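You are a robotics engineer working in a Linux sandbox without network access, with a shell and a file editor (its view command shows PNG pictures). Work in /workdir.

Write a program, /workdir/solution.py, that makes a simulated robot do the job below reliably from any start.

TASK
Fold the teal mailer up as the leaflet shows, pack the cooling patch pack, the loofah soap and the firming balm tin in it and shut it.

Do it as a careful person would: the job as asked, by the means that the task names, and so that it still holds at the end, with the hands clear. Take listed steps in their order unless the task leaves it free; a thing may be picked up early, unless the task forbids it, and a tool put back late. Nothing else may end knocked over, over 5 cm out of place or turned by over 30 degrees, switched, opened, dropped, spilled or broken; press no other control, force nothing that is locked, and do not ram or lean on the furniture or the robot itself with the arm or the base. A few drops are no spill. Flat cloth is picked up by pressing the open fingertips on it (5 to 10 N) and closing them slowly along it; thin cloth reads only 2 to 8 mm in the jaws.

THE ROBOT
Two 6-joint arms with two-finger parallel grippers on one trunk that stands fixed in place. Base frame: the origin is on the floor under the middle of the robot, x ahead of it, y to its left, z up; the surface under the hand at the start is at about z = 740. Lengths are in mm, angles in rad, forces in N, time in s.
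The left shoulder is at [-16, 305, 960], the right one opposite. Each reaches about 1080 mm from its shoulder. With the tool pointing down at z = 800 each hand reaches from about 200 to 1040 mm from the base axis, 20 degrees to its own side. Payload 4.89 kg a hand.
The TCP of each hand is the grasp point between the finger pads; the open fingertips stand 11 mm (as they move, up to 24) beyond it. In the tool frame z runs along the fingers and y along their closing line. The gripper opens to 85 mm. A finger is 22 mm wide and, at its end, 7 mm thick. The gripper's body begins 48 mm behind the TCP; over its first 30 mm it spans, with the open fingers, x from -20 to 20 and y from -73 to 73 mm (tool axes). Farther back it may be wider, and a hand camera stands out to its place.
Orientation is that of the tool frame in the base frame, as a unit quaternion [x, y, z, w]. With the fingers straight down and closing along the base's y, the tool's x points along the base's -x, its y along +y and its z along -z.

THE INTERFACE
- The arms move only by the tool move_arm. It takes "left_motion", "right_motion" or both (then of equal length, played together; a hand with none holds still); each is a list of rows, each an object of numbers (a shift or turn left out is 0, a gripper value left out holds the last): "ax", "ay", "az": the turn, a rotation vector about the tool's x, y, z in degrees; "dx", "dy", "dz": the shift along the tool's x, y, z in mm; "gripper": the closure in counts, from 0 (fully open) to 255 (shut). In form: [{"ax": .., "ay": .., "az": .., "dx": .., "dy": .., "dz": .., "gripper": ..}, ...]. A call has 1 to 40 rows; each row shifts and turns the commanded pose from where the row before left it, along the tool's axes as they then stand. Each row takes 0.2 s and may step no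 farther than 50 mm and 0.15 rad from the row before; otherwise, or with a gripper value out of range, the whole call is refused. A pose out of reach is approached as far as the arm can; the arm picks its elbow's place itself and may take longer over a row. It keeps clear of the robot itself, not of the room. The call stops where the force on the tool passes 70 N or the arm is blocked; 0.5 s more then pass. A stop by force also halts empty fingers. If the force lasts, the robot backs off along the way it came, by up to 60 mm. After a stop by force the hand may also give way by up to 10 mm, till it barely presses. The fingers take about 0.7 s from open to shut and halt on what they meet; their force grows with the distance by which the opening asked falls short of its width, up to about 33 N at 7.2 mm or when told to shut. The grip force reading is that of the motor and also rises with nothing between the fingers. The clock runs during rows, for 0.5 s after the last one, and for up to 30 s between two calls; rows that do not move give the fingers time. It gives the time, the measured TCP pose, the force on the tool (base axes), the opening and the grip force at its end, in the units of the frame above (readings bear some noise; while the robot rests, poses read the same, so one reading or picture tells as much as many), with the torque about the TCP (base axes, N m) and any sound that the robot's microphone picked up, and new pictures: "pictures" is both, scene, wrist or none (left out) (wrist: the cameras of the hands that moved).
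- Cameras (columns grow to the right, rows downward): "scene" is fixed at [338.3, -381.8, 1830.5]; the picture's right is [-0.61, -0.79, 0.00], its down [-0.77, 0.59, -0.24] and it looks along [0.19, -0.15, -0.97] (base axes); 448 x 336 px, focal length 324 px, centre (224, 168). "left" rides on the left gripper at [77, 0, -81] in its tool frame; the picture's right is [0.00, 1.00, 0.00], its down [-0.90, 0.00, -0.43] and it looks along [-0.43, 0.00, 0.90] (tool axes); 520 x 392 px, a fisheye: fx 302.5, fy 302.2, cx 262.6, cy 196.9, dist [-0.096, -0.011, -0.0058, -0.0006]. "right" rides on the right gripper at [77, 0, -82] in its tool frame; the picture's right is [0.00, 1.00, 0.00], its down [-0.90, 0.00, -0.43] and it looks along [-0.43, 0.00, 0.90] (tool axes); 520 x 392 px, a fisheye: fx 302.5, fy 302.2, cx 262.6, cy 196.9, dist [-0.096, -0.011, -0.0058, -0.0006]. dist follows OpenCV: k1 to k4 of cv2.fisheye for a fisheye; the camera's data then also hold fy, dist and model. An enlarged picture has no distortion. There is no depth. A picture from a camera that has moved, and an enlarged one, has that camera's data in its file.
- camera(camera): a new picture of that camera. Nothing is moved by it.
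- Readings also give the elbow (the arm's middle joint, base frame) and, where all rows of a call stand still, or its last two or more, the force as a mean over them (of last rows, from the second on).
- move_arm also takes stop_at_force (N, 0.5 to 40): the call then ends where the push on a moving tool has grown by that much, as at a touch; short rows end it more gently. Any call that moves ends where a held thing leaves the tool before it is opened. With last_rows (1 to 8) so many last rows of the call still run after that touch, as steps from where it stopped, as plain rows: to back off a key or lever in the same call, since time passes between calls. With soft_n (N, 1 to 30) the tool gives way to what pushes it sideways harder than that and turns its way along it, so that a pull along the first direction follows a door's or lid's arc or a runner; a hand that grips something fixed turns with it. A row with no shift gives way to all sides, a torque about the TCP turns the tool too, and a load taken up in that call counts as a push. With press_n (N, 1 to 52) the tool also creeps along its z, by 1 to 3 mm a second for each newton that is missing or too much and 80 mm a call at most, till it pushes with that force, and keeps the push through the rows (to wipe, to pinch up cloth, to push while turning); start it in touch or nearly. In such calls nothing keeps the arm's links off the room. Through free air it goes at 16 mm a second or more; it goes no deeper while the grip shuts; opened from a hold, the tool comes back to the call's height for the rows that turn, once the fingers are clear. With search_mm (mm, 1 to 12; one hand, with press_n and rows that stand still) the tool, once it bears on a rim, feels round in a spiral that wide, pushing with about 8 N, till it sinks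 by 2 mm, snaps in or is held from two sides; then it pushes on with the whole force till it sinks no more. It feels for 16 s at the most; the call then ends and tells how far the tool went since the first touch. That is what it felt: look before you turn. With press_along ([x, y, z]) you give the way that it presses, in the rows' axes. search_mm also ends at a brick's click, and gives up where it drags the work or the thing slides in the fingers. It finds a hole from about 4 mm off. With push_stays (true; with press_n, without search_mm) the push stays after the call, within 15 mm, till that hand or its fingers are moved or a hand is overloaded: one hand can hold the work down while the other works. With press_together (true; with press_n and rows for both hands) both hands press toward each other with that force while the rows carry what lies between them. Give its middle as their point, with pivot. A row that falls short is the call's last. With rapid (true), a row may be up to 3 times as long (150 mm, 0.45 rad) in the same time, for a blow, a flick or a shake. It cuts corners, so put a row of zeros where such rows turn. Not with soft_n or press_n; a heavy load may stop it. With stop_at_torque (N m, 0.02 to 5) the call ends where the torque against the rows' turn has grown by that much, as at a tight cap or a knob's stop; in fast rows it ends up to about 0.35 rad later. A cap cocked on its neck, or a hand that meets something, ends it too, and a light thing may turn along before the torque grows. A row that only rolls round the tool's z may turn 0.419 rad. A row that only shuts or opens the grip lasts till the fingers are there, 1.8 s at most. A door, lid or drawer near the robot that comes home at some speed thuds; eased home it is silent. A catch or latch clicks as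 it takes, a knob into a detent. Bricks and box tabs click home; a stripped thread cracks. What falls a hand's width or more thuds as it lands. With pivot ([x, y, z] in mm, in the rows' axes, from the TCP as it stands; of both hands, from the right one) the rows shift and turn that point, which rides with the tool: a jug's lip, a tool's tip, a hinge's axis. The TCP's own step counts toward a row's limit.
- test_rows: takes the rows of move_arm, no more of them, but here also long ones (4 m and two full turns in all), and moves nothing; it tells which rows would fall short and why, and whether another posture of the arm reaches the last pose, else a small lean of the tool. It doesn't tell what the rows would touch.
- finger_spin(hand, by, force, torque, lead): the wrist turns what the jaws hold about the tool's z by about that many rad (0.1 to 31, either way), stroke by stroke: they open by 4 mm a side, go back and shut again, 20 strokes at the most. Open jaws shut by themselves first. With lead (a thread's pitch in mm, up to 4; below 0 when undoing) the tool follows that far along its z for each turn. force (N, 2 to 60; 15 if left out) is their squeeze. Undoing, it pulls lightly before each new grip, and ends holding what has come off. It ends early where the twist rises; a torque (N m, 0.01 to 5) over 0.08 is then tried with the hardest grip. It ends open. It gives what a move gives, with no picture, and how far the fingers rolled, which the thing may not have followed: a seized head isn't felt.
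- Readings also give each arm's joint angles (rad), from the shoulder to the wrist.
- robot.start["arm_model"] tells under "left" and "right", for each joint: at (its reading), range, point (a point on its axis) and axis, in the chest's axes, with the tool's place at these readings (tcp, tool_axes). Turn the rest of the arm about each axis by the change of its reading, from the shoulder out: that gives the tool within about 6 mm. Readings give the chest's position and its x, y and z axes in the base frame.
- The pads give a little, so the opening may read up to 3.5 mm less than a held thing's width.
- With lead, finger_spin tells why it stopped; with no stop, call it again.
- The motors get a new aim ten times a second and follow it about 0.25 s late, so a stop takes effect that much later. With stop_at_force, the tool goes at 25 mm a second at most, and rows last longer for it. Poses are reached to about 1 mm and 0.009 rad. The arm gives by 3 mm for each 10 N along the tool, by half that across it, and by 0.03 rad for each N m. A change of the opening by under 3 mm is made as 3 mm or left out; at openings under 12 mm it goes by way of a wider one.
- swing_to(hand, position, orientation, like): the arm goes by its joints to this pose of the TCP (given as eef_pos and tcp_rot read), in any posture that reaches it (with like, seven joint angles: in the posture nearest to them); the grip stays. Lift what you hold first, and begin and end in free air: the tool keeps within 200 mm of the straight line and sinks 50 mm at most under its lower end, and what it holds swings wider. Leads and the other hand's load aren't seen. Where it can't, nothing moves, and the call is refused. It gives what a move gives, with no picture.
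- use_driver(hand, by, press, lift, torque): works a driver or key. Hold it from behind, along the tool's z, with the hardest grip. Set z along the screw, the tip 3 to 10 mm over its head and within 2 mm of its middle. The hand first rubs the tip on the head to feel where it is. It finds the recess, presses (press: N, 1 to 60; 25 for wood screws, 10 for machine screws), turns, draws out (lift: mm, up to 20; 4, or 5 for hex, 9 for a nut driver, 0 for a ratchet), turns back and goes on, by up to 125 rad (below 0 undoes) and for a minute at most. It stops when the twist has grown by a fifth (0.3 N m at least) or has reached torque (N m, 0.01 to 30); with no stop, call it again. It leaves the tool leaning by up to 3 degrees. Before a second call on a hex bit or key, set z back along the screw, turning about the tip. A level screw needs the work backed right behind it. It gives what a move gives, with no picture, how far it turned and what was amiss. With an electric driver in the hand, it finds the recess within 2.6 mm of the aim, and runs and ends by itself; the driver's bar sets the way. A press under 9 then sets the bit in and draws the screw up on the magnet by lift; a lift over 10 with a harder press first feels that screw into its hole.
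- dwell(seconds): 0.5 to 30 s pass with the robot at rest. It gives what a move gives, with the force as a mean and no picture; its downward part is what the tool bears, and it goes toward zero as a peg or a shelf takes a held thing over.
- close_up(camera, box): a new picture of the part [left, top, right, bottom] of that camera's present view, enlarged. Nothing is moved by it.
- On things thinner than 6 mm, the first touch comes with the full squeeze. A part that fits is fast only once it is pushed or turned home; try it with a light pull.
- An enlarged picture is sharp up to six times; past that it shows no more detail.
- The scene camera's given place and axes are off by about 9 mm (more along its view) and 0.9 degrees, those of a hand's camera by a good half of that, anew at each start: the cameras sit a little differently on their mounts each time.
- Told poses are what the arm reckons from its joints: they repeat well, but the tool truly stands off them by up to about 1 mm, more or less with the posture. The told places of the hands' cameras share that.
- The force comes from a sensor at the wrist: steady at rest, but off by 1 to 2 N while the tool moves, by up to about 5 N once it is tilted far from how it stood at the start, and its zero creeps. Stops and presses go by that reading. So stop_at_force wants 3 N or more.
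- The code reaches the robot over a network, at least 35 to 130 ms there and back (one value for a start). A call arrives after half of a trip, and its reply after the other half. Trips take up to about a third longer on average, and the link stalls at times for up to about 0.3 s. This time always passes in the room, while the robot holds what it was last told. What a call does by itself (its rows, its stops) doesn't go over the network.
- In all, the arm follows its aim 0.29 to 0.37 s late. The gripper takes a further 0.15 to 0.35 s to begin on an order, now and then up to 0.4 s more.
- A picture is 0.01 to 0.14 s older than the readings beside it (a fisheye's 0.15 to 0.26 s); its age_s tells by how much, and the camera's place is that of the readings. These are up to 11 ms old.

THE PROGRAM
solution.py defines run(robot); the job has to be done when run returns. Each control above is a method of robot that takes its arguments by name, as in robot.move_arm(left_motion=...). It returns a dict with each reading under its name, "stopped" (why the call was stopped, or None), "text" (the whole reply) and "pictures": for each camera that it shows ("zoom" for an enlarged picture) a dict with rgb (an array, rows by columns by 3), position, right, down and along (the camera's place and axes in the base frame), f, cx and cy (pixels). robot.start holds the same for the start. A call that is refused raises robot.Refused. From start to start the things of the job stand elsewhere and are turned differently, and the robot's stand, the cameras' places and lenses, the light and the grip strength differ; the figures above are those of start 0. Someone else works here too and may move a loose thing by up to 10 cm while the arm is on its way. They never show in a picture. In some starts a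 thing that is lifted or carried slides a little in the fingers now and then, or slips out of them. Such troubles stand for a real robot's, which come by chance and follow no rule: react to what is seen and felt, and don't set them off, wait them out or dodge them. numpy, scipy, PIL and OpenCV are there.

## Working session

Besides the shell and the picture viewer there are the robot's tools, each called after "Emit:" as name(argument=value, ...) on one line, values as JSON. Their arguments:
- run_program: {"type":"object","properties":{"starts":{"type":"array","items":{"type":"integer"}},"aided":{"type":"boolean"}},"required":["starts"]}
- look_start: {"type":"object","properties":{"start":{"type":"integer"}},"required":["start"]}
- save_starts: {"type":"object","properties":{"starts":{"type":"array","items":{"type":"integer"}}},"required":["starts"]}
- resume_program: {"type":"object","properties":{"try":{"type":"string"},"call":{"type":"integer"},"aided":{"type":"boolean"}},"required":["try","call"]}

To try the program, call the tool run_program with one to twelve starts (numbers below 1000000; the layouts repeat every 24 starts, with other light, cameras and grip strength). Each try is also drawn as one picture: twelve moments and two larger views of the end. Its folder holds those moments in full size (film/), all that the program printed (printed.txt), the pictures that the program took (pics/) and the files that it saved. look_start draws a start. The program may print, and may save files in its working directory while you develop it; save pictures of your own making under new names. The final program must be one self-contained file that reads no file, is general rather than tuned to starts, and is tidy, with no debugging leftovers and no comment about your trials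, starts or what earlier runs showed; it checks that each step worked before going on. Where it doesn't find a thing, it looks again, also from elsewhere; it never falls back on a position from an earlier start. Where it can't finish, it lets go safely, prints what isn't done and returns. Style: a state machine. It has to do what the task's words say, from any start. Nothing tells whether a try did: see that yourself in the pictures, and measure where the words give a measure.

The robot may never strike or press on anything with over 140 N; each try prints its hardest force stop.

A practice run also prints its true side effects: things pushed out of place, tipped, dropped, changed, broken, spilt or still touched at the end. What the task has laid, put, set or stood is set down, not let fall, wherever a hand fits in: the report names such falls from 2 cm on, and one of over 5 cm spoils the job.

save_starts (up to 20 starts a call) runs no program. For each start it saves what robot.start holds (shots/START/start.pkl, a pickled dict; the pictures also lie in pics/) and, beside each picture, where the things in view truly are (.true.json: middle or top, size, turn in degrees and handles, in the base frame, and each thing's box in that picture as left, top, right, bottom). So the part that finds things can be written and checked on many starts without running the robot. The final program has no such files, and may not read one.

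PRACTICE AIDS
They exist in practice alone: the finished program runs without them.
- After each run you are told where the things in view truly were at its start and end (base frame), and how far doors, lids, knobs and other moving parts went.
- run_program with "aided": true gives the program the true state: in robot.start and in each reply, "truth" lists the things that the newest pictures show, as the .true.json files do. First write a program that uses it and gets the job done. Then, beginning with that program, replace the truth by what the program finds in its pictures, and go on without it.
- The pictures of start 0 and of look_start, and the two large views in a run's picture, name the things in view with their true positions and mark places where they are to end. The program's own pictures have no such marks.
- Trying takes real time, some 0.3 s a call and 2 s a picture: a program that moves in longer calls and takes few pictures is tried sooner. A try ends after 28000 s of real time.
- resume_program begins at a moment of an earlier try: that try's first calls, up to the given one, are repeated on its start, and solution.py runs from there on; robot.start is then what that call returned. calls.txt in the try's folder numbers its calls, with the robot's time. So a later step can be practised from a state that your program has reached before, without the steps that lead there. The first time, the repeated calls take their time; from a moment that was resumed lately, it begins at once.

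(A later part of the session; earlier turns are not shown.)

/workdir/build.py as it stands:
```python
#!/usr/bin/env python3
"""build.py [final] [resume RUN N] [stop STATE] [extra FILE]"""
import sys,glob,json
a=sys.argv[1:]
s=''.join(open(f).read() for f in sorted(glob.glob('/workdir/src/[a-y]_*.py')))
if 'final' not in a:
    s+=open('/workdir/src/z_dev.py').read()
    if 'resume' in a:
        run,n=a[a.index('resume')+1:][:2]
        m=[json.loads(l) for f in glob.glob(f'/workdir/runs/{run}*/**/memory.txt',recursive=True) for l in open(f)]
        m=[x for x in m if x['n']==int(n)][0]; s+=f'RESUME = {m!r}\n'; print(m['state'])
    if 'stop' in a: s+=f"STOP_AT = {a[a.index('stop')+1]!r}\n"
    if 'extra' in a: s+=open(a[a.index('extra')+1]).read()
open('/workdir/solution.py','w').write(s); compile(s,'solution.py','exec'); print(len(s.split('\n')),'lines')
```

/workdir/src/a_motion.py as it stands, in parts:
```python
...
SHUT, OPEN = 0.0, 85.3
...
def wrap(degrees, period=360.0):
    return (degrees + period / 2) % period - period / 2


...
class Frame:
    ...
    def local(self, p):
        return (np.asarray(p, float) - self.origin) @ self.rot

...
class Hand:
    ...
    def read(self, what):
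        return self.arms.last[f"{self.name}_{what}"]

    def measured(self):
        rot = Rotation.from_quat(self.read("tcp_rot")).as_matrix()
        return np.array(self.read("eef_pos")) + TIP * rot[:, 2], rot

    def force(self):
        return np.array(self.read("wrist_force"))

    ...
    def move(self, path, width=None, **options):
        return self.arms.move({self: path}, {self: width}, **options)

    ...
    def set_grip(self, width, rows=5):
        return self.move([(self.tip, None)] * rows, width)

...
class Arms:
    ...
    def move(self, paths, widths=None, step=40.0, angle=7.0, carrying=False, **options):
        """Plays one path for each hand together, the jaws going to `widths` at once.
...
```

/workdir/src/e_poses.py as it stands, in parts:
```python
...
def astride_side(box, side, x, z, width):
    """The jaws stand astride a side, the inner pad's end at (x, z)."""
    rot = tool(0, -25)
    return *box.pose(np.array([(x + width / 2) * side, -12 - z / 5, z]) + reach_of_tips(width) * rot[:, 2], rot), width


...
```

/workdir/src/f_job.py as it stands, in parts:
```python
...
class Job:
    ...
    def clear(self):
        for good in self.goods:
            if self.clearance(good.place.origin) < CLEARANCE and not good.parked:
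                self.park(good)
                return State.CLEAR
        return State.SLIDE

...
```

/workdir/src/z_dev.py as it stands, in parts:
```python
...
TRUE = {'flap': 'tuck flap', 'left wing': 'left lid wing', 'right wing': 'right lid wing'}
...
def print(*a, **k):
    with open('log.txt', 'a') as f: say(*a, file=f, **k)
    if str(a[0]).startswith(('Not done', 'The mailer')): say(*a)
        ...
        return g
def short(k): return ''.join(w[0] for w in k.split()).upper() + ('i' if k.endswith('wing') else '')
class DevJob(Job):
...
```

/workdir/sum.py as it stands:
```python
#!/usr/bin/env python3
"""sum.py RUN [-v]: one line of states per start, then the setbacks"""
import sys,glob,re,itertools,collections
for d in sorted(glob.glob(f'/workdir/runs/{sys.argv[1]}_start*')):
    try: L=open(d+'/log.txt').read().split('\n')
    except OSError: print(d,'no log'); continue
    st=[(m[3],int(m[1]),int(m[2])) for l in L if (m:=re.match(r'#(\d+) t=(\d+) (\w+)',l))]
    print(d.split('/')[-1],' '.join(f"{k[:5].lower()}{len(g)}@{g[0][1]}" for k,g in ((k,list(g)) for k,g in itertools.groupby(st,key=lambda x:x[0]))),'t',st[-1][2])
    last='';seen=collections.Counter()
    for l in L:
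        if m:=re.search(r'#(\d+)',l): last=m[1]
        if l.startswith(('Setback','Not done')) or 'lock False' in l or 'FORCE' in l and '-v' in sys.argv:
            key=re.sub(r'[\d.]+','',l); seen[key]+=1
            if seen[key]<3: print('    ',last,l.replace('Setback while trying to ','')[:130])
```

View /tmp/m.png

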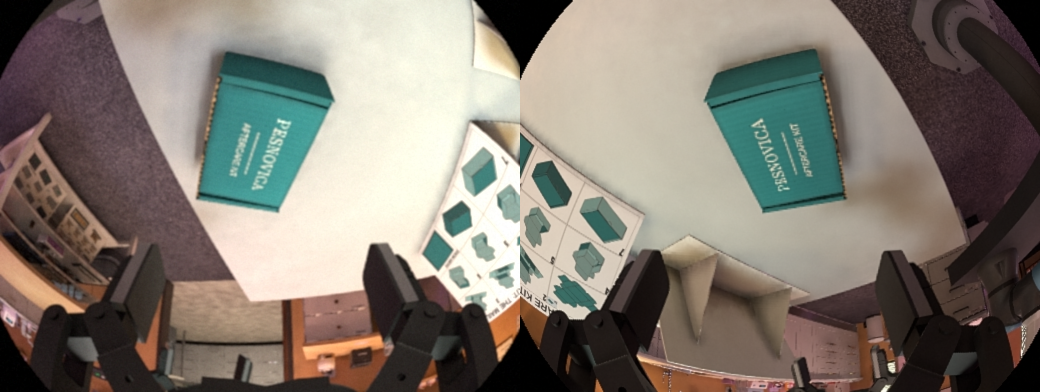

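Emit:
run_program(starts=[3,14,4,21,17,18,20,2], aided=true)

```text
start 3: the program ran to its end; ended at 503 s after 191 calls; force stops 0; side effects: none; picture: runs/051_start3/film.png
truly, at the start (base frame, mm): teal mailer middle [766.0, -60.0, 741.0], turned -154.0 degrees; cooling patch pack middle [610.0, 188.0, 749.0], turned -83.0 degrees; teal mailer inside top [768.0, -64.0, 743.0], turned -154.0 degrees; loofah soap middle [520.0, 115.0, 750.0], turned 171.0 degrees; firming balm tin middle [1009.0, -318.0, 749.0], turned 73.0 degrees; teal mailer front wall middle [727.0, 17.0, 741.0], turned to 0.0 degrees (shut 90.0, open 0.0); wiring chart middle [803.0, 351.0, 873.0], turned 135.0 degrees; teal mailer right front ear middle [625.0, -35.0, 741.0], turned to -0.0 degrees (shut 90.0, open 0.0); teal mailer left front ear middle [830.0, 68.0, 741.0], turned to -0.0 degrees (shut 90.0, open 0.0); teal mailer right inner wall middle [595.0, -145.0, 741.0], turned to 0.0 degrees (shut 90.0, open 0.0); teal mailer right back ear middle [701.0, -188.0, 741.0], turned to 0.0 degrees (shut 90.0, open 0.0); teal mailer right outer wall middle [655.0, -115.0, 741.0], turned to -0.0 degrees (shut 90.0, open 0.0); teal mailer right wall top middle [625.0, -131.0, 741.0], turned to 0.0 degrees (shut 90.0, open 0.0); teal mailer right lid wing middle [750.0, -262.0, 741.0], turned to 0.0 degrees (shut 90.0, open 0.0); teal mailer left outer wall middle [877.0, -5.0, 741.0], turned to -0.0 degrees (shut 90.0, open 0.0); teal mailer left wall top middle [907.0, 10.0, 741.0], turned to 0.0 degrees (shut 90.0, open 0.0)
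truly, at the end (base frame, mm): teal mailer middle [569.0, -88.0, 741.0], turned -45.0 degrees; cooling patch pack middle [585.0, 322.0, 749.0], turned -11.0 degrees; teal mailer inside top [572.0, -85.0, 743.0], turned -45.0 degrees; loofah soap middle [395.0, 261.0, 750.0], turned -116.0 degrees; firming balm tin middle [1009.0, -318.0, 749.0], turned 73.0 degrees; teal mailer left lid wing middle [575.0, 67.0, 843.0], turned to -0.0 degrees (shut 90.0, open 0.0); teal mailer right lid wing middle [724.0, -80.0, 843.0], turned to 0.0 degrees (shut 90.0, open 0.0); teal mailer tuck flap middle [677.0, 21.0, 914.0], turned to 1.4 degrees (shut 90.0, open 0.0); teal mailer left front ear middle [445.0, -51.0, 770.0], turned to -0.9 degrees (shut 90.0, open 0.0); teal mailer lid middle [649.0, -7.0, 842.0], turned to 0.7 degrees (shut 90.0, open 0.0); teal mailer left back ear middle [537.0, 43.0, 767.0], turned to 0.0 degrees (shut 90.0, open 0.0); teal mailer left outer wall middle [481.0, -1.0, 742.0], turned to 0.0 degrees (shut 90.0, open 0.0); teal mailer right front ear middle [608.0, -212.0, 770.0], turned to -0.9 degrees (shut 90.0, open 0.0); teal mailer left wall top middle [457.0, 23.0, 742.0], turned to -0.0 degrees (shut 90.0, open 0.0); teal mailer right back ear middle [701.0, -118.0, 767.0], turned to 0.0 degrees (shut 90.0, open 0.0); teal mailer front wall middle [527.0, -131.0, 771.0], turned to 82.7 degrees (shut 90.0, open 0.0)
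truly, parts that move: teal mailer front wall turns from 90 (shut) to 0 (open) degrees: 0 at the start, -3.2 to 140.7 on the way, 82.7 at the end; teal mailer right front ear turns from 90 (shut) to 0 (open) degrees: -0 at the start, -12.2 to -0 on the way, -0.9 at the end; teal mailer left front ear turns from 90 (shut) to 0 (open) degrees: -0 at the start, -12.2 to -0 on the way, -0.9 at the end; teal mailer right inner wall turns from 90 (shut) to 0 (open) degrees: 0 at the start, 0 to 0.6 on the way, 0.3 at the end; teal mailer right back ear turns from 90 (shut) to 0 (open) degrees: 0 at the start, 0 to 0 on the way, 0 at the end; teal mailer right outer wall turns from 90 (shut) to 0 (open) degrees: -0 at the start, -0 to 0.2 on the way, 0 at the end; teal mailer right wall top turns from 90 (shut) to 0 (open) degrees: 0 at the start, -0.6 to 0 on the way, -0.3 at the end; teal mailer right lid wing turns from 90 (shut) to 0 (open) degrees: 0 at the start, 0 to 0 on the way, 0 at the end
Not done: fold the back wall up; move the mailer clear of the table's edge; fold the four ears in; roll both sides over till they lock; pack the goods; fold the lid's wings in; bend the flap; shut the lid

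start 14: the program ran to its end; ended at 510 s after 213 calls; force stops 0; side effects: none; picture: runs/051_start14/film.png
truly, at the start (base frame, mm): teal mailer middle [728.0, 155.0, 741.0], turned -70.0 degrees; cooling patch pack middle [485.0, 367.0, 749.0], turned -17.0 degrees; teal mailer inside top [732.0, 156.0, 743.0], turned -70.0 degrees; loofah soap middle [550.0, 263.0, 750.0], turned -144.0 degrees; firming balm tin middle [932.0, -126.0, 749.0], turned 159.0 degrees; teal mailer left inner wall middle [662.0, 334.0, 741.0], turned to 0.0 degrees (shut 90.0, open 0.0); teal mailer left wall top middle [673.0, 303.0, 741.0], turned to 0.0 degrees (shut 90.0, open 0.0); teal mailer left outer wall middle [685.0, 271.0, 741.0], turned to -0.0 degrees (shut 90.0, open 0.0); teal mailer left front ear middle [608.0, 233.0, 741.0], turned to -0.0 degrees (shut 90.0, open 0.0); teal mailer left back ear middle [768.0, 292.0, 741.0], turned to 0.0 degrees (shut 90.0, open 0.0); wiring chart middle [839.0, 598.0, 873.0], turned 135.0 degrees; teal mailer left lid wing middle [854.0, 313.0, 741.0], turned to 0.0 degrees (shut 90.0, open 0.0); teal mailer right front ear middle [687.0, 17.0, 741.0], turned to -0.0 degrees (shut 90.0, open 0.0); teal mailer front wall middle [646.0, 125.0, 741.0], turned to 0.0 degrees (shut 90.0, open 0.0); teal mailer back wall middle [810.0, 185.0, 741.0], turned to -0.0 degrees (shut 90.0, open 0.0); teal mailer right wall top middle [783.0, 7.0, 741.0], turned to 0.0 degrees (shut 90.0, open 0.0)
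truly, at the end (base frame, mm): teal mailer middle [680.0, 157.0, 742.0], turned -61.0 degrees; cooling patch pack middle [447.0, 448.0, 749.0], turned 4.0 degrees; teal mailer inside top [684.0, 159.0, 743.0], turned -61.0 degrees; loofah soap middle [573.0, 534.0, 750.0], turned -167.0 degrees; firming balm tin middle [932.0, -126.0, 749.0], turned 159.0 degrees; teal mailer right lid wing middle [796.0, 102.0, 857.0], turned to -0.0 degrees (shut 90.0, open 0.0); teal mailer right inner wall middle [773.0, -11.0, 742.0], turned to 0.4 degrees (shut 90.0, open 0.0); teal mailer right back ear middle [791.0, 87.0, 770.0], turned to -4.5 degrees (shut 90.0, open 0.0); teal mailer right wall top middle [757.0, 19.0, 742.0], turned to 0.4 degrees (shut 90.0, open 0.0); teal mailer left lid wing middle [695.0, 284.0, 857.0], turned to 0.2 degrees (shut 90.0, open 0.0); teal mailer right outer wall middle [741.0, 48.0, 741.0], turned to -0.0 degrees (shut 90.0, open 0.0); teal mailer right front ear middle [693.0, 56.0, 775.0], turned to 80.9 degrees (shut 90.0, open 0.0); teal mailer tuck flap middle [756.0, 199.0, 937.0], turned to 1.2 degrees (shut 90.0, open 0.0); teal mailer lid middle [746.0, 193.0, 856.0], turned to 0.8 degrees (shut 90.0, open 0.0); teal mailer left back ear middle [667.0, 258.0, 774.0], turned to 78.3 degrees (shut 90.0, open 0.0); teal mailer left front ear middle [602.0, 220.0, 775.0], turned to 81.5 degrees (shut 90.0, open 0.0)
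truly, parts that move: teal mailer left inner wall turns from 90 (shut) to 0 (open) degrees: 0 at the start, 0 to 0.2 on the way, 0.2 at the end; teal mailer left wall top turns from 90 (shut) to 0 (open) degrees: 0 at the start, 0 to 0.4 on the way, 0.4 at the end; teal mailer left outer wall turns from 90 (shut) to 0 (open) degrees: -0 at the start, -0 to -0 on the way, -0 at the end; teal mailer left front ear turns from 90 (shut) to 0 (open) degrees: -0 at the start, -8.8 to 140.5 on the way, 81.5 at the end; teal mailer left back ear turns from 90 (shut) to 0 (open) degrees: 0 at the start, -16.8 to 136.4 on the way, 78.3 at the end; teal mailer left lid wing turns from 90 (shut) to 0 (open) degrees: 0 at the start, 0 to 0.2 on the way, 0.2 at the end; teal mailer right front ear turns from 90 (shut) to 0 (open) degrees: -0 at the start, -8.8 to 141.3 on the way, 80.9 at the end; teal mailer front wall turns from 90 (shut) to 0 (open) degrees: 0 at the start, -3.2 to 139.1 on the way, 78.4 at the end
Not done: fold the four ears in; roll both sides over till they lock; pack the goods; fold the lid's wings in; bend the flap; shut the lid

start 4: the program ran to its end; ended at 651 s after 255 calls; force stops 4, the hardest at 102 N; side effects: none; picture: runs/051_start4/film.png
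truly, at the start (base frame, mm): teal mailer middle [508.0, -613.0, 741.0], turned -76.0 degrees; cooling patch pack middle [625.0, -136.0, 749.0], turned -6.0 degrees; teal mailer inside top [512.0, -612.0, 743.0], turned -76.0 degrees; loofah soap middle [499.0, -265.0, 750.0], turned 148.0 degrees; firming balm tin middle [677.0, -863.0, 749.0], turned 173.0 degrees; teal mailer front wall middle [424.0, -635.0, 741.0], turned to 0.0 degrees (shut 90.0, open 0.0); teal mailer right front ear middle [454.0, -746.0, 741.0], turned to -0.0 degrees (shut 90.0, open 0.0); teal mailer right outer wall middle [539.0, -734.0, 741.0], turned to -0.0 degrees (shut 90.0, open 0.0); teal mailer left front ear middle [396.0, -524.0, 741.0], turned to -0.0 degrees (shut 90.0, open 0.0); teal mailer right wall top middle [548.0, -766.0, 741.0], turned to 0.0 degrees (shut 90.0, open 0.0); teal mailer left outer wall middle [477.0, -493.0, 741.0], turned to -0.0 degrees (shut 90.0, open 0.0); teal mailer back wall middle [592.0, -592.0, 741.0], turned to -0.0 degrees (shut 90.0, open 0.0); teal mailer right inner wall middle [556.0, -799.0, 741.0], turned to 0.0 degrees (shut 90.0, open 0.0); teal mailer right back ear middle [620.0, -703.0, 741.0], turned to 0.0 degrees (shut 90.0, open 0.0); teal mailer left wall top middle [469.0, -461.0, 741.0], turned to 0.0 degrees (shut 90.0, open 0.0); teal mailer left back ear middle [562.0, -481.0, 741.0], turned to 0.0 degrees (shut 90.0, open 0.0)
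truly, at the end (base frame, mm): teal mailer middle [420.0, -162.0, 799.0], turned -94.0 degrees; cooling patch pack middle [440.0, -935.0, 749.0], turned -54.0 degrees; teal mailer inside top [421.0, -162.0, 795.0], turned -94.0 degrees; loofah soap middle [441.0, -1087.0, 750.0], turned 120.0 degrees; firming balm tin middle [677.0, -863.0, 749.0], turned 173.0 degrees; teal mailer front wall middle [451.0, -164.0, 854.0], turned to 91.2 degrees (shut 90.0, open 0.0); teal mailer right outer wall middle [444.0, -257.0, 798.0], turned to 89.6 degrees (shut 90.0, open 0.0); teal mailer left front ear middle [455.0, -73.0, 829.0], turned to 87.3 degrees (shut 90.0, open 0.0); teal mailer left wall top middle [476.0, -29.0, 798.0], turned to 56.0 degrees (shut 90.0, open 0.0); teal mailer left outer wall middle [449.0, -48.0, 798.0], turned to 44.8 degrees (shut 90.0, open 0.0); teal mailer right lid wing middle [528.0, -274.0, 742.0], turned to 0.9 degrees (shut 90.0, open 0.0); teal mailer left inner wall middle [489.0, -59.0, 798.0], turned to 55.9 degrees (shut 90.0, open 0.0); teal mailer lid middle [535.0, -170.0, 742.0], turned to 0.1 degrees (shut 90.0, open 0.0); teal mailer tuck flap middle [616.0, -175.0, 742.0], turned to 0.6 degrees (shut 90.0, open 0.0); teal mailer left lid wing middle [543.0, -66.0, 742.0], turned to 0.4 degrees (shut 90.0, open 0.0)
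truly, parts that move: teal mailer front wall turns from 90 (shut) to 0 (open) degrees: 0 at the start, -3.3 to 142.3 on the way, 91.2 at the end; teal mailer right front ear turns from 90 (shut) to 0 (open) degrees: -0 at the start, -16.4 to 141 on the way, 89.5 at the end; teal mailer right outer wall turns from 90 (shut) to 0 (open) degrees: -0 at the start, -0 to 90.4 on the way, 89.6 at the end; teal mailer left front ear turns from 90 (shut) to 0 (open) degrees: -0 at the start, -16.4 to 137.1 on the way, 87.3 at the end; teal mailer right wall top turns from 90 (shut) to 0 (open) degrees: 0 at the start, -0.6 to 86.7 on the way, 85.5 at the end; teal mailer left outer wall turns from 90 (shut) to 0 (open) degrees: -0 at the start, -0 to 90.4 on the way, 44.8 at the end; teal mailer back wall turns from 90 (shut) to 0 (open) degrees: -0 at the start, -0.4 to 142.5 on the way, 90.5 at the end; teal mailer right inner wall turns from 90 (shut) to 0 (open) degrees: 0 at the start, 0 to 115.9 on the way, 93.9 at the end
Not done: roll both sides over till they lock; pack the goods; fold the lid's wings in; bend the flap; shut the lid

start 21: the program ran to its end; ended at 363 s after 141 calls; force stops 0; side effects: none; picture: runs/051_start21/film.png
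truly, at the start (base frame, mm): teal mailer middle [746.0, -112.0, 741.0], turned -59.0 degrees; cooling patch pack middle [556.0, 95.0, 749.0], turned -152.0 degrees; teal mailer inside top [750.0, -110.0, 743.0], turned -59.0 degrees; loofah soap middle [518.0, 277.0, 750.0], turned -155.0 degrees; firming balm tin middle [971.0, -377.0, 749.0], turned -145.0 degrees; teal mailer right front ear middle [733.0, -255.0, 741.0], turned to -0.0 degrees (shut 90.0, open 0.0); teal mailer left inner wall middle [646.0, 51.0, 741.0], turned to 0.0 degrees (shut 90.0, open 0.0); teal mailer front wall middle [672.0, -157.0, 741.0], turned to 0.0 degrees (shut 90.0, open 0.0); teal mailer left wall top middle [664.0, 22.0, 741.0], turned to 0.0 degrees (shut 90.0, open 0.0); teal mailer left outer wall middle [681.0, -6.0, 741.0], turned to -0.0 degrees (shut 90.0, open 0.0); teal mailer left front ear middle [613.0, -59.0, 741.0], turned to -0.0 degrees (shut 90.0, open 0.0); wiring chart middle [768.0, 386.0, 873.0], turned 135.0 degrees; teal mailer right outer wall middle [811.0, -218.0, 741.0], turned to -0.0 degrees (shut 90.0, open 0.0); teal mailer left back ear middle [759.0, 31.0, 741.0], turned to 0.0 degrees (shut 90.0, open 0.0); teal mailer right wall top middle [829.0, -247.0, 741.0], turned to 0.0 degrees (shut 90.0, open 0.0); teal mailer right inner wall middle [846.0, -275.0, 741.0], turned to 0.0 degrees (shut 90.0, open 0.0)
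truly, at the end (base frame, mm): teal mailer middle [581.0, -95.0, 741.0], turned -47.0 degrees; cooling patch pack middle [349.0, 219.0, 749.0], turned -114.0 degrees; teal mailer inside top [584.0, -92.0, 743.0], turned -47.0 degrees; loofah soap middle [518.0, 277.0, 750.0], turned -155.0 degrees; firming balm tin middle [971.0, -377.0, 749.0], turned -145.0 degrees; teal mailer right lid wing middle [728.0, -99.0, 848.0], turned to 0.0 degrees (shut 90.0, open 0.0); teal mailer left lid wing middle [584.0, 52.0, 848.0], turned to 0.0 degrees (shut 90.0, open 0.0); teal mailer tuck flap middle [680.0, -1.0, 922.0], turned to 1.4 degrees (shut 90.0, open 0.0); teal mailer left front ear middle [458.0, -53.0, 770.0], turned to -1.0 degrees (shut 90.0, open 0.0); teal mailer lid middle [656.0, -24.0, 847.0], turned to 0.9 degrees (shut 90.0, open 0.0); teal mailer left back ear middle [551.0, 35.0, 768.0], turned to 0.0 degrees (shut 90.0, open 0.0); teal mailer right front ear middle [616.0, -220.0, 770.0], turned to -1.0 degrees (shut 90.0, open 0.0); teal mailer left outer wall middle [495.0, -5.0, 742.0], turned to 0.0 degrees (shut 90.0, open 0.0); teal mailer left wall top middle [472.0, 19.0, 742.0], turned to -0.0 degrees (shut 90.0, open 0.0); teal mailer right back ear middle [709.0, -131.0, 768.0], turned to 0.0 degrees (shut 90.0, open 0.0); teal mailer front wall middle [537.0, -137.0, 771.0], turned to 83.0 degrees (shut 90.0, open 0.0)
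truly, parts that move: teal mailer right front ear turns from 90 (shut) to 0 (open) degrees: -0 at the start, -13.1 to -0 on the way, -1 at the end; teal mailer left inner wall turns from 90 (shut) to 0 (open) degrees: 0 at the start, 0 to 0 on the way, -0 at the end; teal mailer front wall turns from 90 (shut) to 0 (open) degrees: 0 at the start, -3.2 to 141.2 on the way, 83 at the end; teal mailer left wall top turns from 90 (shut) to 0 (open) degrees: 0 at the start, 0 to 0 on the way, -0 at the end; teal mailer left outer wall turns from 90 (shut) to 0 (open) degrees: -0 at the start, -0 to -0 on the way, 0 at the end; teal mailer left front ear turns from 90 (shut) to 0 (open) degrees: -0 at the start, -13.1 to -0 on the way, -1 at the end; teal mailer right outer wall turns from 90 (shut) to 0 (open) degrees: -0 at the start, -0 to 0.2 on the way, 0 at the end; teal mailer left back ear turns from 90 (shut) to 0 (open) degrees: 0 at the start, 0 to 0 on the way, 0 at the end
Not done: fold the back wall up; move the mailer clear of the table's edge; fold the four ears in; roll both sides over till they lock; pack the goods; fold the lid's wings in; bend the flap; shut the lid

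start 17: the program ran to its end; ended at 890 s after 408 calls; force stops 0; side effects: none; picture: runs/051_start17/film.png
truly, at the start (base frame, mm): teal mailer middle [784.0, 70.0, 741.0], turned -131.0 degrees; cooling patch pack middle [743.0, 294.0, 749.0], turned -175.0 degrees; teal mailer inside top [787.0, 67.0, 743.0], turned -131.0 degrees; loofah soap middle [602.0, 255.0, 750.0], turned 46.0 degrees; firming balm tin middle [1016.0, -178.0, 749.0], turned 106.0 degrees; teal mailer right inner wall middle [659.0, -75.0, 741.0], turned to -0.0 degrees (shut 90.0, open 0.0); teal mailer right wall top middle [681.0, -50.0, 741.0], turned to -0.0 degrees (shut 90.0, open 0.0); teal mailer right outer wall middle [703.0, -24.0, 741.0], turned to -0.0 degrees (shut 90.0, open 0.0); teal mailer right front ear middle [644.0, 39.0, 741.0], turned to -0.0 degrees (shut 90.0, open 0.0); teal mailer right back ear middle [774.0, -73.0, 741.0], turned to 0.0 degrees (shut 90.0, open 0.0); teal mailer left front ear middle [794.0, 213.0, 741.0], turned to -0.0 degrees (shut 90.0, open 0.0); teal mailer right lid wing middle [847.0, -122.0, 741.0], turned to 0.0 degrees (shut 90.0, open 0.0); teal mailer front wall middle [718.0, 126.0, 741.0], turned to 0.0 degrees (shut 90.0, open 0.0); wiring chart middle [874.0, 492.0, 873.0], turned 135.0 degrees; teal mailer back wall middle [850.0, 13.0, 741.0], turned to -0.0 degrees (shut 90.0, open 0.0); teal mailer left outer wall middle [865.0, 164.0, 741.0], turned to -0.0 degrees (shut 90.0, open 0.0)
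truly, at the end (base frame, mm): teal mailer left wall top middle [662.0, 195.0, 802.0], turned to 93.7 degrees (shut 90.0, open 0.0); teal mailer right wall top middle [724.0, 26.0, 803.0], turned to 81.6 degrees (shut 90.0, open 0.0); teal mailer left lid wing middle [666.0, 188.0, 778.0], turned to 89.6 degrees (shut 90.0, open 0.0); teal mailer right lid wing middle [722.0, 33.0, 778.0], turned to 89.0 degrees (shut 90.0, open 0.0); teal mailer left outer wall middle [661.0, 198.0, 772.0], turned to 89.6 degrees (shut 90.0, open 0.0); teal mailer right inner wall middle [723.0, 29.0, 774.0], turned to 97.7 degrees (shut 90.0, open 0.0); teal mailer right outer wall middle [725.0, 23.0, 772.0], turned to 89.6 degrees (shut 90.0, open 0.0); teal mailer left inner wall middle [664.0, 192.0, 772.0], turned to 85.6 degrees (shut 90.0, open 0.0); teal mailer lid middle [694.0, 111.0, 800.0], turned to 91.2 degrees (shut 90.0, open 0.0); teal mailer front wall middle [640.0, 91.0, 772.0], turned to 89.2 degrees (shut 90.0, open 0.0); teal mailer tuck flap middle [643.0, 92.0, 771.0], turned to 88.4 degrees (shut 90.0, open 0.0); teal mailer back wall middle [746.0, 130.0, 772.0], turned to 91.1 degrees (shut 90.0, open 0.0); wiring chart middle [874.0, 492.0, 873.0], turned 135.0 degrees
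truly, parts that move: teal mailer right inner wall turns from 90 (shut) to 0 (open) degrees: -0 at the start, -0 to 113.3 on the way, 97.7 at the end; teal mailer right wall top turns from 90 (shut) to 0 (open) degrees: -0 at the start, -0.5 to 81.6 on the way, 81.6 at the end; teal mailer right outer wall turns from 90 (shut) to 0 (open) degrees: -0 at the start, -0 to 90.4 on the way, 89.6 at the end; teal mailer right front ear turns from 90 (shut) to 0 (open) degrees: -0 at the start, -12.4 to 138.6 on the way, 89.5 at the end; teal mailer right back ear turns from 90 (shut) to 0 (open) degrees: 0 at the start, -18.9 to 138.7 on the way, 89.5 at the end; teal mailer left front ear turns from 90 (shut) to 0 (open) degrees: -0 at the start, -12.4 to 144 on the way, 89.5 at the end; teal mailer right lid wing turns from 90 (shut) to 0 (open) degrees: 0 at the start, -1.8 to 157.2 on the way, 89 at the end; teal mailer front wall turns from 90 (shut) to 0 (open) degrees: 0 at the start, -3.3 to 140.8 on the way, 89.2 at the end
The mailer is folded, packed and shut.

start 18: the program ran to its end; ended at 792 s after 328 calls; force stops 0; side effects: none; picture: runs/051_start18/film.png
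truly, at the start (base frame, mm): teal mailer middle [585.0, -526.0, 741.0], turned 70.0 degrees; cooling patch pack middle [519.0, -245.0, 749.0], turned -15.0 degrees; teal mailer inside top [581.0, -525.0, 743.0], turned 70.0 degrees; loofah soap middle [531.0, -136.0, 750.0], turned -62.0 degrees; firming balm tin middle [437.0, -781.0, 749.0], turned -175.0 degrees; teal mailer left back ear middle [465.0, -605.0, 741.0], turned to 0.0 degrees (shut 90.0, open 0.0); teal mailer left outer wall middle [542.0, -643.0, 741.0], turned to -0.0 degrees (shut 90.0, open 0.0); teal mailer left wall top middle [530.0, -675.0, 741.0], turned to 0.0 degrees (shut 90.0, open 0.0); teal mailer left inner wall middle [519.0, -706.0, 741.0], turned to 0.0 degrees (shut 90.0, open 0.0); teal mailer left lid wing middle [387.0, -564.0, 741.0], turned to 0.0 degrees (shut 90.0, open 0.0); teal mailer back wall middle [503.0, -496.0, 741.0], turned to -0.0 degrees (shut 90.0, open 0.0); teal mailer lid middle [423.0, -467.0, 741.0], turned to -0.0 degrees (shut 90.0, open 0.0); teal mailer left front ear middle [626.0, -664.0, 741.0], turned to -0.0 degrees (shut 90.0, open 0.0); teal mailer front wall middle [666.0, -557.0, 741.0], turned to 0.0 degrees (shut 90.0, open 0.0); teal mailer tuck flap middle [347.0, -438.0, 741.0], turned to -0.0 degrees (shut 90.0, open 0.0); teal mailer right back ear middle [545.0, -389.0, 741.0], turned to 0.0 degrees (shut 90.0, open 0.0)
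truly, at the end (base frame, mm): teal mailer right wall top middle [528.0, -156.0, 803.0], turned to 85.2 degrees (shut 90.0, open 0.0); teal mailer left wall top middle [530.0, 24.0, 802.0], turned to 93.7 degrees (shut 90.0, open 0.0); teal mailer left lid wing middle [531.0, 17.0, 778.0], turned to 89.1 degrees (shut 90.0, open 0.0); teal mailer right lid wing middle [529.0, -148.0, 778.0], turned to 89.1 degrees (shut 90.0, open 0.0); teal mailer left outer wall middle [530.0, 28.0, 772.0], turned to 89.6 degrees (shut 90.0, open 0.0); teal mailer right outer wall middle [528.0, -159.0, 772.0], turned to 89.6 degrees (shut 90.0, open 0.0); teal mailer right inner wall middle [528.0, -152.0, 773.0], turned to 94.1 degrees (shut 90.0, open 0.0); teal mailer left inner wall middle [530.0, 21.0, 772.0], turned to 85.6 degrees (shut 90.0, open 0.0); teal mailer lid middle [530.0, -66.0, 800.0], turned to 91.0 degrees (shut 90.0, open 0.0); teal mailer front wall middle [472.0, -65.0, 772.0], turned to 89.2 degrees (shut 90.0, open 0.0); teal mailer tuck flap middle [475.0, -65.0, 771.0], turned to 88.6 degrees (shut 90.0, open 0.0); teal mailer back wall middle [585.0, -66.0, 772.0], turned to 91.2 degrees (shut 90.0, open 0.0); wiring chart middle [866.0, -170.0, 873.0], turned 90.0 degrees
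truly, parts that move: teal mailer left back ear turns from 90 (shut) to 0 (open) degrees: 0 at the start, -18.3 to 138.9 on the way, 89.5 at the end; teal mailer left outer wall turns from 90 (shut) to 0 (open) degrees: -0 at the start, -0 to 90.4 on the way, 89.6 at the end; teal mailer left wall top turns from 90 (shut) to 0 (open) degrees: 0 at the start, -0.1 to 98.1 on the way, 93.7 at the end; teal mailer left inner wall turns from 90 (shut) to 0 (open) degrees: 0 at the start, -0.1 to 108.7 on the way, 85.6 at the end; teal mailer left lid wing turns from 90 (shut) to 0 (open) degrees: 0 at the start, -1.4 to 154.1 on the way, 89.1 at the end; teal mailer back wall turns from 90 (shut) to 0 (open) degrees: -0 at the start, -0.4 to 144.3 on the way, 91.2 at the end; teal mailer lid turns from 90 (shut) to 0 (open) degrees: -0 at the start, -10.7 to 91 on the way, 91 at the end; teal mailer left front ear turns from 90 (shut) to 0 (open) degrees: -0 at the start, -14.4 to 139.2 on the way, 89.5 at the end
The mailer is folded, packed and shut.

start 20: the program ran to its end; ended at 1275 s after 489 calls; force stops 0; side effects: none; picture: runs/051_start20/film.png
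truly, at the start (base frame, mm): teal mailer middle [708.0, 155.0, 741.0], turned -76.0 degrees; cooling patch pack middle [510.0, 482.0, 749.0], turned 136.0 degrees; teal mailer inside top [712.0, 156.0, 743.0], turned -76.0 degrees; loofah soap middle [578.0, 360.0, 750.0], turned -87.0 degrees; firming balm tin middle [884.0, -3.0, 749.0], turned -6.0 degrees; teal mailer right front ear middle [652.0, 23.0, 741.0], turned to -0.0 degrees (shut 90.0, open 0.0); teal mailer front wall middle [623.0, 134.0, 741.0], turned to 0.0 degrees (shut 90.0, open 0.0); teal mailer right outer wall middle [737.0, 34.0, 741.0], turned to -0.0 degrees (shut 90.0, open 0.0); teal mailer right wall top middle [745.0, 1.0, 741.0], turned to 0.0 degrees (shut 90.0, open 0.0); teal mailer right inner wall middle [753.0, -31.0, 741.0], turned to 0.0 degrees (shut 90.0, open 0.0); teal mailer left inner wall middle [663.0, 340.0, 741.0], turned to 0.0 degrees (shut 90.0, open 0.0); teal mailer left wall top middle [670.0, 308.0, 741.0], turned to 0.0 degrees (shut 90.0, open 0.0); teal mailer left front ear middle [597.0, 246.0, 741.0], turned to -0.0 degrees (shut 90.0, open 0.0); wiring chart middle [803.0, 634.0, 873.0], turned 135.0 degrees; teal mailer left outer wall middle [678.0, 275.0, 741.0], turned to -0.0 degrees (shut 90.0, open 0.0); teal mailer right back ear middle [818.0, 63.0, 741.0], turned to 0.0 degrees (shut 90.0, open 0.0)
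truly, at the end (base frame, mm): teal mailer middle [663.0, 169.0, 741.0], turned -61.0 degrees; cooling patch pack middle [510.0, 482.0, 749.0], turned 136.0 degrees; teal mailer inside top [666.0, 170.0, 743.0], turned -61.0 degrees; loofah soap middle [556.0, 641.0, 750.0], turned 24.0 degrees; firming balm tin middle [663.0, 533.0, 750.0], turned 32.0 degrees; teal mailer right lid wing middle [769.0, 108.0, 858.0], turned to -1.1 degrees (shut 90.0, open 0.0); teal mailer tuck flap middle [722.0, 201.0, 939.0], turned to 0.7 degrees (shut 90.0, open 0.0); teal mailer right wall top middle [707.0, 90.0, 803.0], turned to 80.8 degrees (shut 90.0, open 0.0); teal mailer left lid wing middle [666.0, 290.0, 858.0], turned to 0.0 degrees (shut 90.0, open 0.0); teal mailer lid middle [717.0, 199.0, 857.0], turned to -1.4 degrees (shut 90.0, open 0.0); teal mailer right outer wall middle [709.0, 87.0, 772.0], turned to 89.6 degrees (shut 90.0, open 0.0); teal mailer right front ear middle [679.0, 74.0, 771.0], turned to 89.5 degrees (shut 90.0, open 0.0); teal mailer right inner wall middle [705.0, 93.0, 774.0], turned to 98.4 degrees (shut 90.0, open 0.0); teal mailer left inner wall middle [589.0, 301.0, 790.0], turned to 40.2 degrees (shut 90.0, open 0.0); teal mailer left front ear middle [589.0, 235.0, 771.0], turned to 80.6 degrees (shut 90.0, open 0.0); teal mailer front wall middle [613.0, 141.0, 772.0], turned to 89.2 degrees (shut 90.0, open 0.0)
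truly, parts that move: teal mailer right front ear turns from 90 (shut) to 0 (open) degrees: -0 at the start, -9.6 to 139.2 on the way, 89.5 at the end; teal mailer front wall turns from 90 (shut) to 0 (open) degrees: 0 at the start, -3.1 to 139.5 on the way, 89.2 at the end; teal mailer right outer wall turns from 90 (shut) to 0 (open) degrees: -0 at the start, -0 to 90.4 on the way, 89.6 at the end; teal mailer right wall top turns from 90 (shut) to 0 (open) degrees: 0 at the start, -0.5 to 81.3 on the way, 80.8 at the end; teal mailer right inner wall turns from 90 (shut) to 0 (open) degrees: 0 at the start, 0 to 116.7 on the way, 98.4 at the end; teal mailer left inner wall turns from 90 (shut) to 0 (open) degrees: 0 at the start, 0 to 84.1 on the way, 40.2 at the end; teal mailer left wall top turns from 90 (shut) to 0 (open) degrees: 0 at the start, 0 to 99 on the way, 46.3 at the end; teal mailer left front ear turns from 90 (shut) to 0 (open) degrees: -0 at the start, -9.6 to 140.2 on the way, 80.6 at the end
Not done: roll both sides over till they lock; pack the goods; fold the lid's wings in; bend the flap; shut the lid

start 2: the program ran to its end; ended at 547 s after 229 calls; force stops 1, the hardest at 101 N; side effects: none; picture: runs/051_start2/film.png
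truly, at the start (base frame, mm): teal mailer middle [591.0, -465.0, 741.0], turned -75.0 degrees; cooling patch pack middle [679.0, -155.0, 749.0], turned -106.0 degrees; teal mailer inside top [595.0, -464.0, 743.0], turned -75.0 degrees; loofah soap middle [515.0, -193.0, 750.0], turned -62.0 degrees; firming balm tin middle [757.0, -728.0, 749.0], turned -37.0 degrees; teal mailer front wall middle [507.0, -487.0, 741.0], turned to 0.0 degrees (shut 90.0, open 0.0); teal mailer right front ear middle [537.0, -598.0, 741.0], turned to -0.0 degrees (shut 90.0, open 0.0); teal mailer left front ear middle [479.0, -376.0, 741.0], turned to -0.0 degrees (shut 90.0, open 0.0); teal mailer right outer wall middle [622.0, -585.0, 741.0], turned to -0.0 degrees (shut 90.0, open 0.0); teal mailer right wall top middle [631.0, -618.0, 741.0], turned to 0.0 degrees (shut 90.0, open 0.0); teal mailer left outer wall middle [559.0, -345.0, 741.0], turned to -0.0 degrees (shut 90.0, open 0.0); teal mailer right inner wall middle [640.0, -650.0, 741.0], turned to 0.0 degrees (shut 90.0, open 0.0); teal mailer left wall top middle [550.0, -313.0, 741.0], turned to 0.0 degrees (shut 90.0, open 0.0); teal mailer back wall middle [675.0, -443.0, 741.0], turned to -0.0 degrees (shut 90.0, open 0.0); teal mailer left inner wall middle [542.0, -280.0, 741.0], turned to 0.0 degrees (shut 90.0, open 0.0); teal mailer right back ear middle [703.0, -554.0, 741.0], turned to 0.0 degrees (shut 90.0, open 0.0)
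truly, at the end (base frame, mm): teal mailer middle [483.0, -113.0, 799.0], turned -102.0 degrees; cooling patch pack middle [488.0, -756.0, 749.0], turned 142.0 degrees; teal mailer inside top [484.0, -113.0, 795.0], turned -102.0 degrees; loofah soap middle [607.0, -847.0, 750.0], turned -38.0 degrees; firming balm tin middle [757.0, -728.0, 749.0], turned -37.0 degrees; teal mailer left front ear middle [530.0, -30.0, 829.0], turned to 87.2 degrees (shut 90.0, open 0.0); teal mailer front wall middle [513.0, -119.0, 854.0], turned to 91.2 degrees (shut 90.0, open 0.0); teal mailer left outer wall middle [528.0, -4.0, 798.0], turned to 43.7 degrees (shut 90.0, open 0.0); teal mailer left wall top middle [556.0, 12.0, 798.0], turned to 56.3 degrees (shut 90.0, open 0.0); teal mailer right outer wall middle [494.0, -211.0, 798.0], turned to 89.6 degrees (shut 90.0, open 0.0); teal mailer left inner wall middle [571.0, -17.0, 798.0], turned to 44.1 degrees (shut 90.0, open 0.0); teal mailer left back ear middle [530.0, -29.0, 767.0], turned to 86.5 degrees (shut 90.0, open 0.0); teal mailer right lid wing middle [575.0, -239.0, 742.0], turned to 1.0 degrees (shut 90.0, open 0.0); teal mailer left lid wing middle [618.0, -35.0, 742.0], turned to 0.3 degrees (shut 90.0, open 0.0); teal mailer lid middle [596.0, -137.0, 742.0], turned to 0.2 degrees (shut 90.0, open 0.0); teal mailer tuck flap middle [676.0, -153.0, 742.0], turned to 0.7 degrees (shut 90.0, open 0.0)
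truly, parts that move: teal mailer front wall turns from 90 (shut) to 0 (open) degrees: 0 at the start, -3.4 to 141.8 on the way, 91.2 at the end; teal mailer right front ear turns from 90 (shut) to 0 (open) degrees: -0 at the start, -14.5 to 140.9 on the way, 89.5 at the end; teal mailer left front ear turns from 90 (shut) to 0 (open) degrees: -0 at the start, -14.5 to 139.7 on the way, 87.2 at the end; teal mailer right outer wall turns from 90 (shut) to 0 (open) degrees: -0 at the start, -0 to 90.4 on the way, 89.6 at the end; teal mailer right wall top turns from 90 (shut) to 0 (open) degrees: 0 at the start, -0.6 to 82.1 on the way, 82 at the end; teal mailer left outer wall turns from 90 (shut) to 0 (open) degrees: -0 at the start, -0 to 90.4 on the way, 43.7 at the end; teal mailer right inner wall turns from 90 (shut) to 0 (open) degrees: 0 at the start, 0 to 116 on the way, 97.3 at the end; teal mailer left wall top turns from 90 (shut) to 0 (open) degrees: 0 at the start, 0 to 98.8 on the way, 56.3 at the end
Not done: roll both sides over till they lock; pack the goods; fold the lid's wings in; bend the flap; shut the lid
```

```bash
cd /workdir && ./sum.py 051
```

```text
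051_start14 surve1@0 clear3@12 slide4@35 lift_2@69 front2@85 back_2@97 drag2@112 ears7@122 t 482
     146 fold the four ears in: a pose is out of reach
     158 fold the four ears in: a pose is out of reach
     213 Not done: fold the four ears in; roll both sides over till they lock; pack the goods; fold the lid's wings in; bend the flap; shut
051_start17 surve1@0 clear3@12 slide4@33 lift_2@65 front2@81 back_2@93 drag2@108 ears3@118 sides3@150 pack22@211 wings3@351 flap2@378 lid2@393 t 888
     214 pack the goods: the mailer doesn't look as it should
     219 pack the goods: the mailer doesn't look as it should
051_start18 surve1@0 clear3@12 slide6@32 lift_2@72 front2@88 back_2@100 drag2@115 ears3@125 sides3@157 pack6@212 wings3@271 flap2@298 lid2@313 t 790
051_start2 surve1@0 clear3@12 slide5@32 lift_2@65 front2@81 back_2@93 drag2@108 ears3@118 sides7@150 t 545
     187   lock False 0
     209 roll both sides over till they lock: the mailer doesn't look as it should
     212 roll both sides over till they lock: the mailer doesn't look as it should
     217 roll both sides over till they lock: stopped in row 4 (right hand): the force on the tool passed its limit at 101 N (the readings 
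     229 Not done: roll both sides over till they lock; pack the goods; fold the lid's wings in; bend the flap; shut the lid
051_start20 surve1@0 clear3@12 slide4@33 lift_2@67 front2@83 back_2@95 drag2@110 ears3@120 sides7@152 t 1126
     189   lock False 0
     211   lock False 0
     431 Not done: roll both sides over till they lock; pack the goods; fold the lid's wings in; bend the flap; shut the lid
051_start21 surve1@0 clear2@12 slide4@22 lift_2@51 front2@67 back_4@79 t 316
     85 fold the back wall up: row 1 steps farther than a row can; nothing moved
     102 fold the back wall up: a pose is out of reach
     118 fold the back wall up: a pose is out of reach
     139 Not done: fold the back wall up; move the mailer clear of the table's edge; fold the four ears in; roll both sides over till they 
051_start3 surve1@0 clear3@12 slide9@34 lift_2@103 front2@119 back_4@131 t 458
     38 slide the blank to the table's edge: stopped in row 20 (left hand): the arm was blocked (forearm on something outside); the comman
     46 slide the blank to the table's edge: stopped in row 20 (left hand): the arm was blocked (forearm on something outside); the comman
     137 fold the back wall up: a pose is out of reach
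     153 fold the back wall up: a pose is out of reach
     190 Not done: fold the back wall up; move the mailer clear of the table's edge; fold the four ears in; roll both sides over till they 
051_start4 surve1@0 clear3@12 slide5@32 lift_2@66 front2@82 back_2@94 drag2@109 ears3@119 sides7@151 t 620
     189   lock False 0
     211 roll both sides over till they lock: the mailer doesn't look as it should
     216 roll both sides over till they lock: stopped in row 4 (right hand): the force on the tool passed its limit at 100 N (the readings 
     227 roll both sides over till they lock: stopped in row 4 (right hand): the force on the tool passed its limit at 79 N (the readings a
     249 Not done: roll both sides over till they lock; pack the goods; fold the lid's wings in; bend the flap; shut the lid
```

```bash
cd /workdir
for s in 2 4 20; do awk '/SIDES/{n++} n>=2&&n<=3' runs/051_start$s/log.txt | cut -c1-210; echo; done; grep -h "out of reach" runs/051_start{3,21,14}/log.txt | grep TXT | cut -c1-170 | awk 'NR%2==1' | head -8
```

```text
#175 t=433 SIDES
  #178 see at [ 522.4 -127.4] -90.9 n=236 0.84 err [ 0.4 -0.6] 0.1 FW89/88 BW86/87 LFE85/79 LBE84/78 RFE85/90 RBE84/90 ROW90/90 RWT86/82 RIW90/97
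   #187 STOP stopped in row 14 (left hand): the held thing left the tool; the commanded pose is now the measured one
  lock False 0
#206 t=506 SIDES
  #209 see at [ 538.2 -136.4] -96.6 n=83 0.59 err [ 3.2 53.9] 3.4 FW85/88 BW86/88 L3/-1 LFE90/85 LBE90/85 LOW45/51 LWT-15/56 LIW74/44 RFE82/90 RBE84/90 RWi-6/-1 ROW89/90 RWT86/82 RIW90/97
Setback while trying to roll both sides over till they lock: the mailer doesn't look as it should

#177 t=450 SIDES
  #180 see at [ 513.5 -198.7] -90.4 n=266 0.90 err [-0.3 -0.5] -0.4 FW88/88 BW85/87 L3/-0 LFE80/79 LBE82/79 RFE85/90 RBE84/90 ROW90/90 RWT86/86 RIW100/94
   #189 STOP stopped in row 14 (left hand): the held thing left the tool; the commanded pose is now the measured one
  lock False 0
#208 t=526 SIDES
  #211 see at [ 497.8 -204.9] -94.0 n=83 0.58 err [ 4.4 50.3] 5.0 FW87/88 BW82/88 LFE90/85 LBE90/85 LOW47/51 LWT-10/56 LIW35/56 RFE84/90 RBE77/90 RWi-6/1 ROW90/90 RWT86/86 RIW100/94
Setback while trying to roll both sides over till they lock: the mailer doesn't look as it should

#177 t=464 SIDES
  #180 see at [672. 163.] -61.8 n=255 0.90 err [-0.  0.] 0.2 FW88/88 BW85/87 LFE81/80 LBE82/77 LWT3/1 LIW4/0 RFE84/90 RBE83/90 ROW91/90 RWT87/81 RIW90/98
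   #189 STOP stopped in row 14 (left hand): the held thing left the tool; the commanded pose is now the measured one
  lock False 0
#208 t=538 SIDES
  #211 see at [622.2 140.8] -78.9 n=249 0.89 err [ 1.2 -0.1] 0.1 FW88/88 BW88/88 LFE90/85 LBE91/85 LOW51/51 LWT45/57 LIW75/48 RFE85/90 RBE84/90 ROW91/90 RWT87/81 RIW90/98
  lock False 0

   #137 TXT left hand out of reach, approached as far as the arm can: row 27 (row 27: joint 6 at its end (1 is at the shoulder); short by 1.0 mm and 0.122 rad)
   #153 TXT left hand out of reach, approached as far as the arm can: row 24 (row 24: joint 6 at its end (1 is at the shoulder); short by 0.0 mm and 0.105 rad)
   #169 TXT left hand out of reach, approached as far as the arm can: row 23 (row 23: joint 6 at its end (1 is at the shoulder); short by 1.0 mm and 0.122 rad)
   #185 TXT left hand out of reach, approached as far as the arm can: row 23 (row 23: joint 6 at its end (1 is at the shoulder); short by 0.0 mm and 0.105 rad)
   #85 TXT left hand out of reach, approached as far as the arm can: row 28 (row 28: joint 6 at its end (1 is at the shoulder); short by 1.0 mm and 0.122 rad)
   #102 TXT left hand out of reach, approached as far as the arm can: row 24 (row 24: joint 6 at its end (1 is at the shoulder); short by 1.0 mm and 0.122 rad)
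   #118 TXT left hand out of reach, approached as far as the arm can: row 24 (row 24: joint 6 at its end (1 is at the shoulder); short by 1.0 mm and 0.122 rad)
   #134 TXT left hand out of reach, approached as far as the arm can: row 24 (row 24: joint 6 at its end (1 is at the shoulder); short by 1.0 mm and 0.105 rad)
```

```bash
cd /workdir && python3 - <<'E'
p='/workdir/src/e_poses.py'; s=open(p).read()
s=s.replace("-12 - z / 5, z])","-8 - z / 4, z])")
open(p,'w').write(s)
p='/workdir/src/z_dev.py'; s=open(p).read()
s=s.replace("def short(k)","""def peek(tag, *hands):
    J = JOB
    for h in hands: J.robot.T.clear() if h is hands[0] else None; J.robot.camera(camera=h.name)
    T = J.robot.T; m = T.get('teal mailer')
    print(f'  #{J.robot.n}', tag, ' '.join(f"{h.name[0]}:{J.box.local(h.measured()[0])} w{h.read('grip_width'):.1f} g{h.read('grip_force'):.0f} F{h.force() @ J.box.rot}" for h in hands),
          m and f"box {J.box.local(m['centre'])} {wrap(m['yaw'] - J.box.yaw):.0f}", ' '.join(f"{short(k)}{T[TRUE.get(k, k)]['now']:.0f}" for k in PEEK if TRUE.get(k, k) in T), 'clicks', J.arms.clicks)
PEEK = ['left outer wall', 'left wall top', 'left inner wall']
def short(k)""")
open(p,'w').write(s)
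E
cat > dev/w1.py <<'E'
def lock(self, box, side, worker, holder):
    self.arms.clicks = 0
    peek('rolled', worker)
    worker.move([astride_side(box, side, *at) for at in ((64, 21, 32), (72, 13, 24))], step=3)
    peek('low', worker)
    for k in range(3):
        worker.move([astride_side(box, side, 84, 13, 12.5)], step=3)
        worker.set_grip(SHUT, rows=8); peek('shut', worker)
        width = worker.read('grip_width')
        worker.set_grip(12.5, rows=7); peek('loose', worker)
        if width < 16: break
    raise SystemExit
DevJob.lock = lock
E
./build.py resume 051_start2 175 extra dev/w1.py
```

```text
SIDES
1706 lines
```

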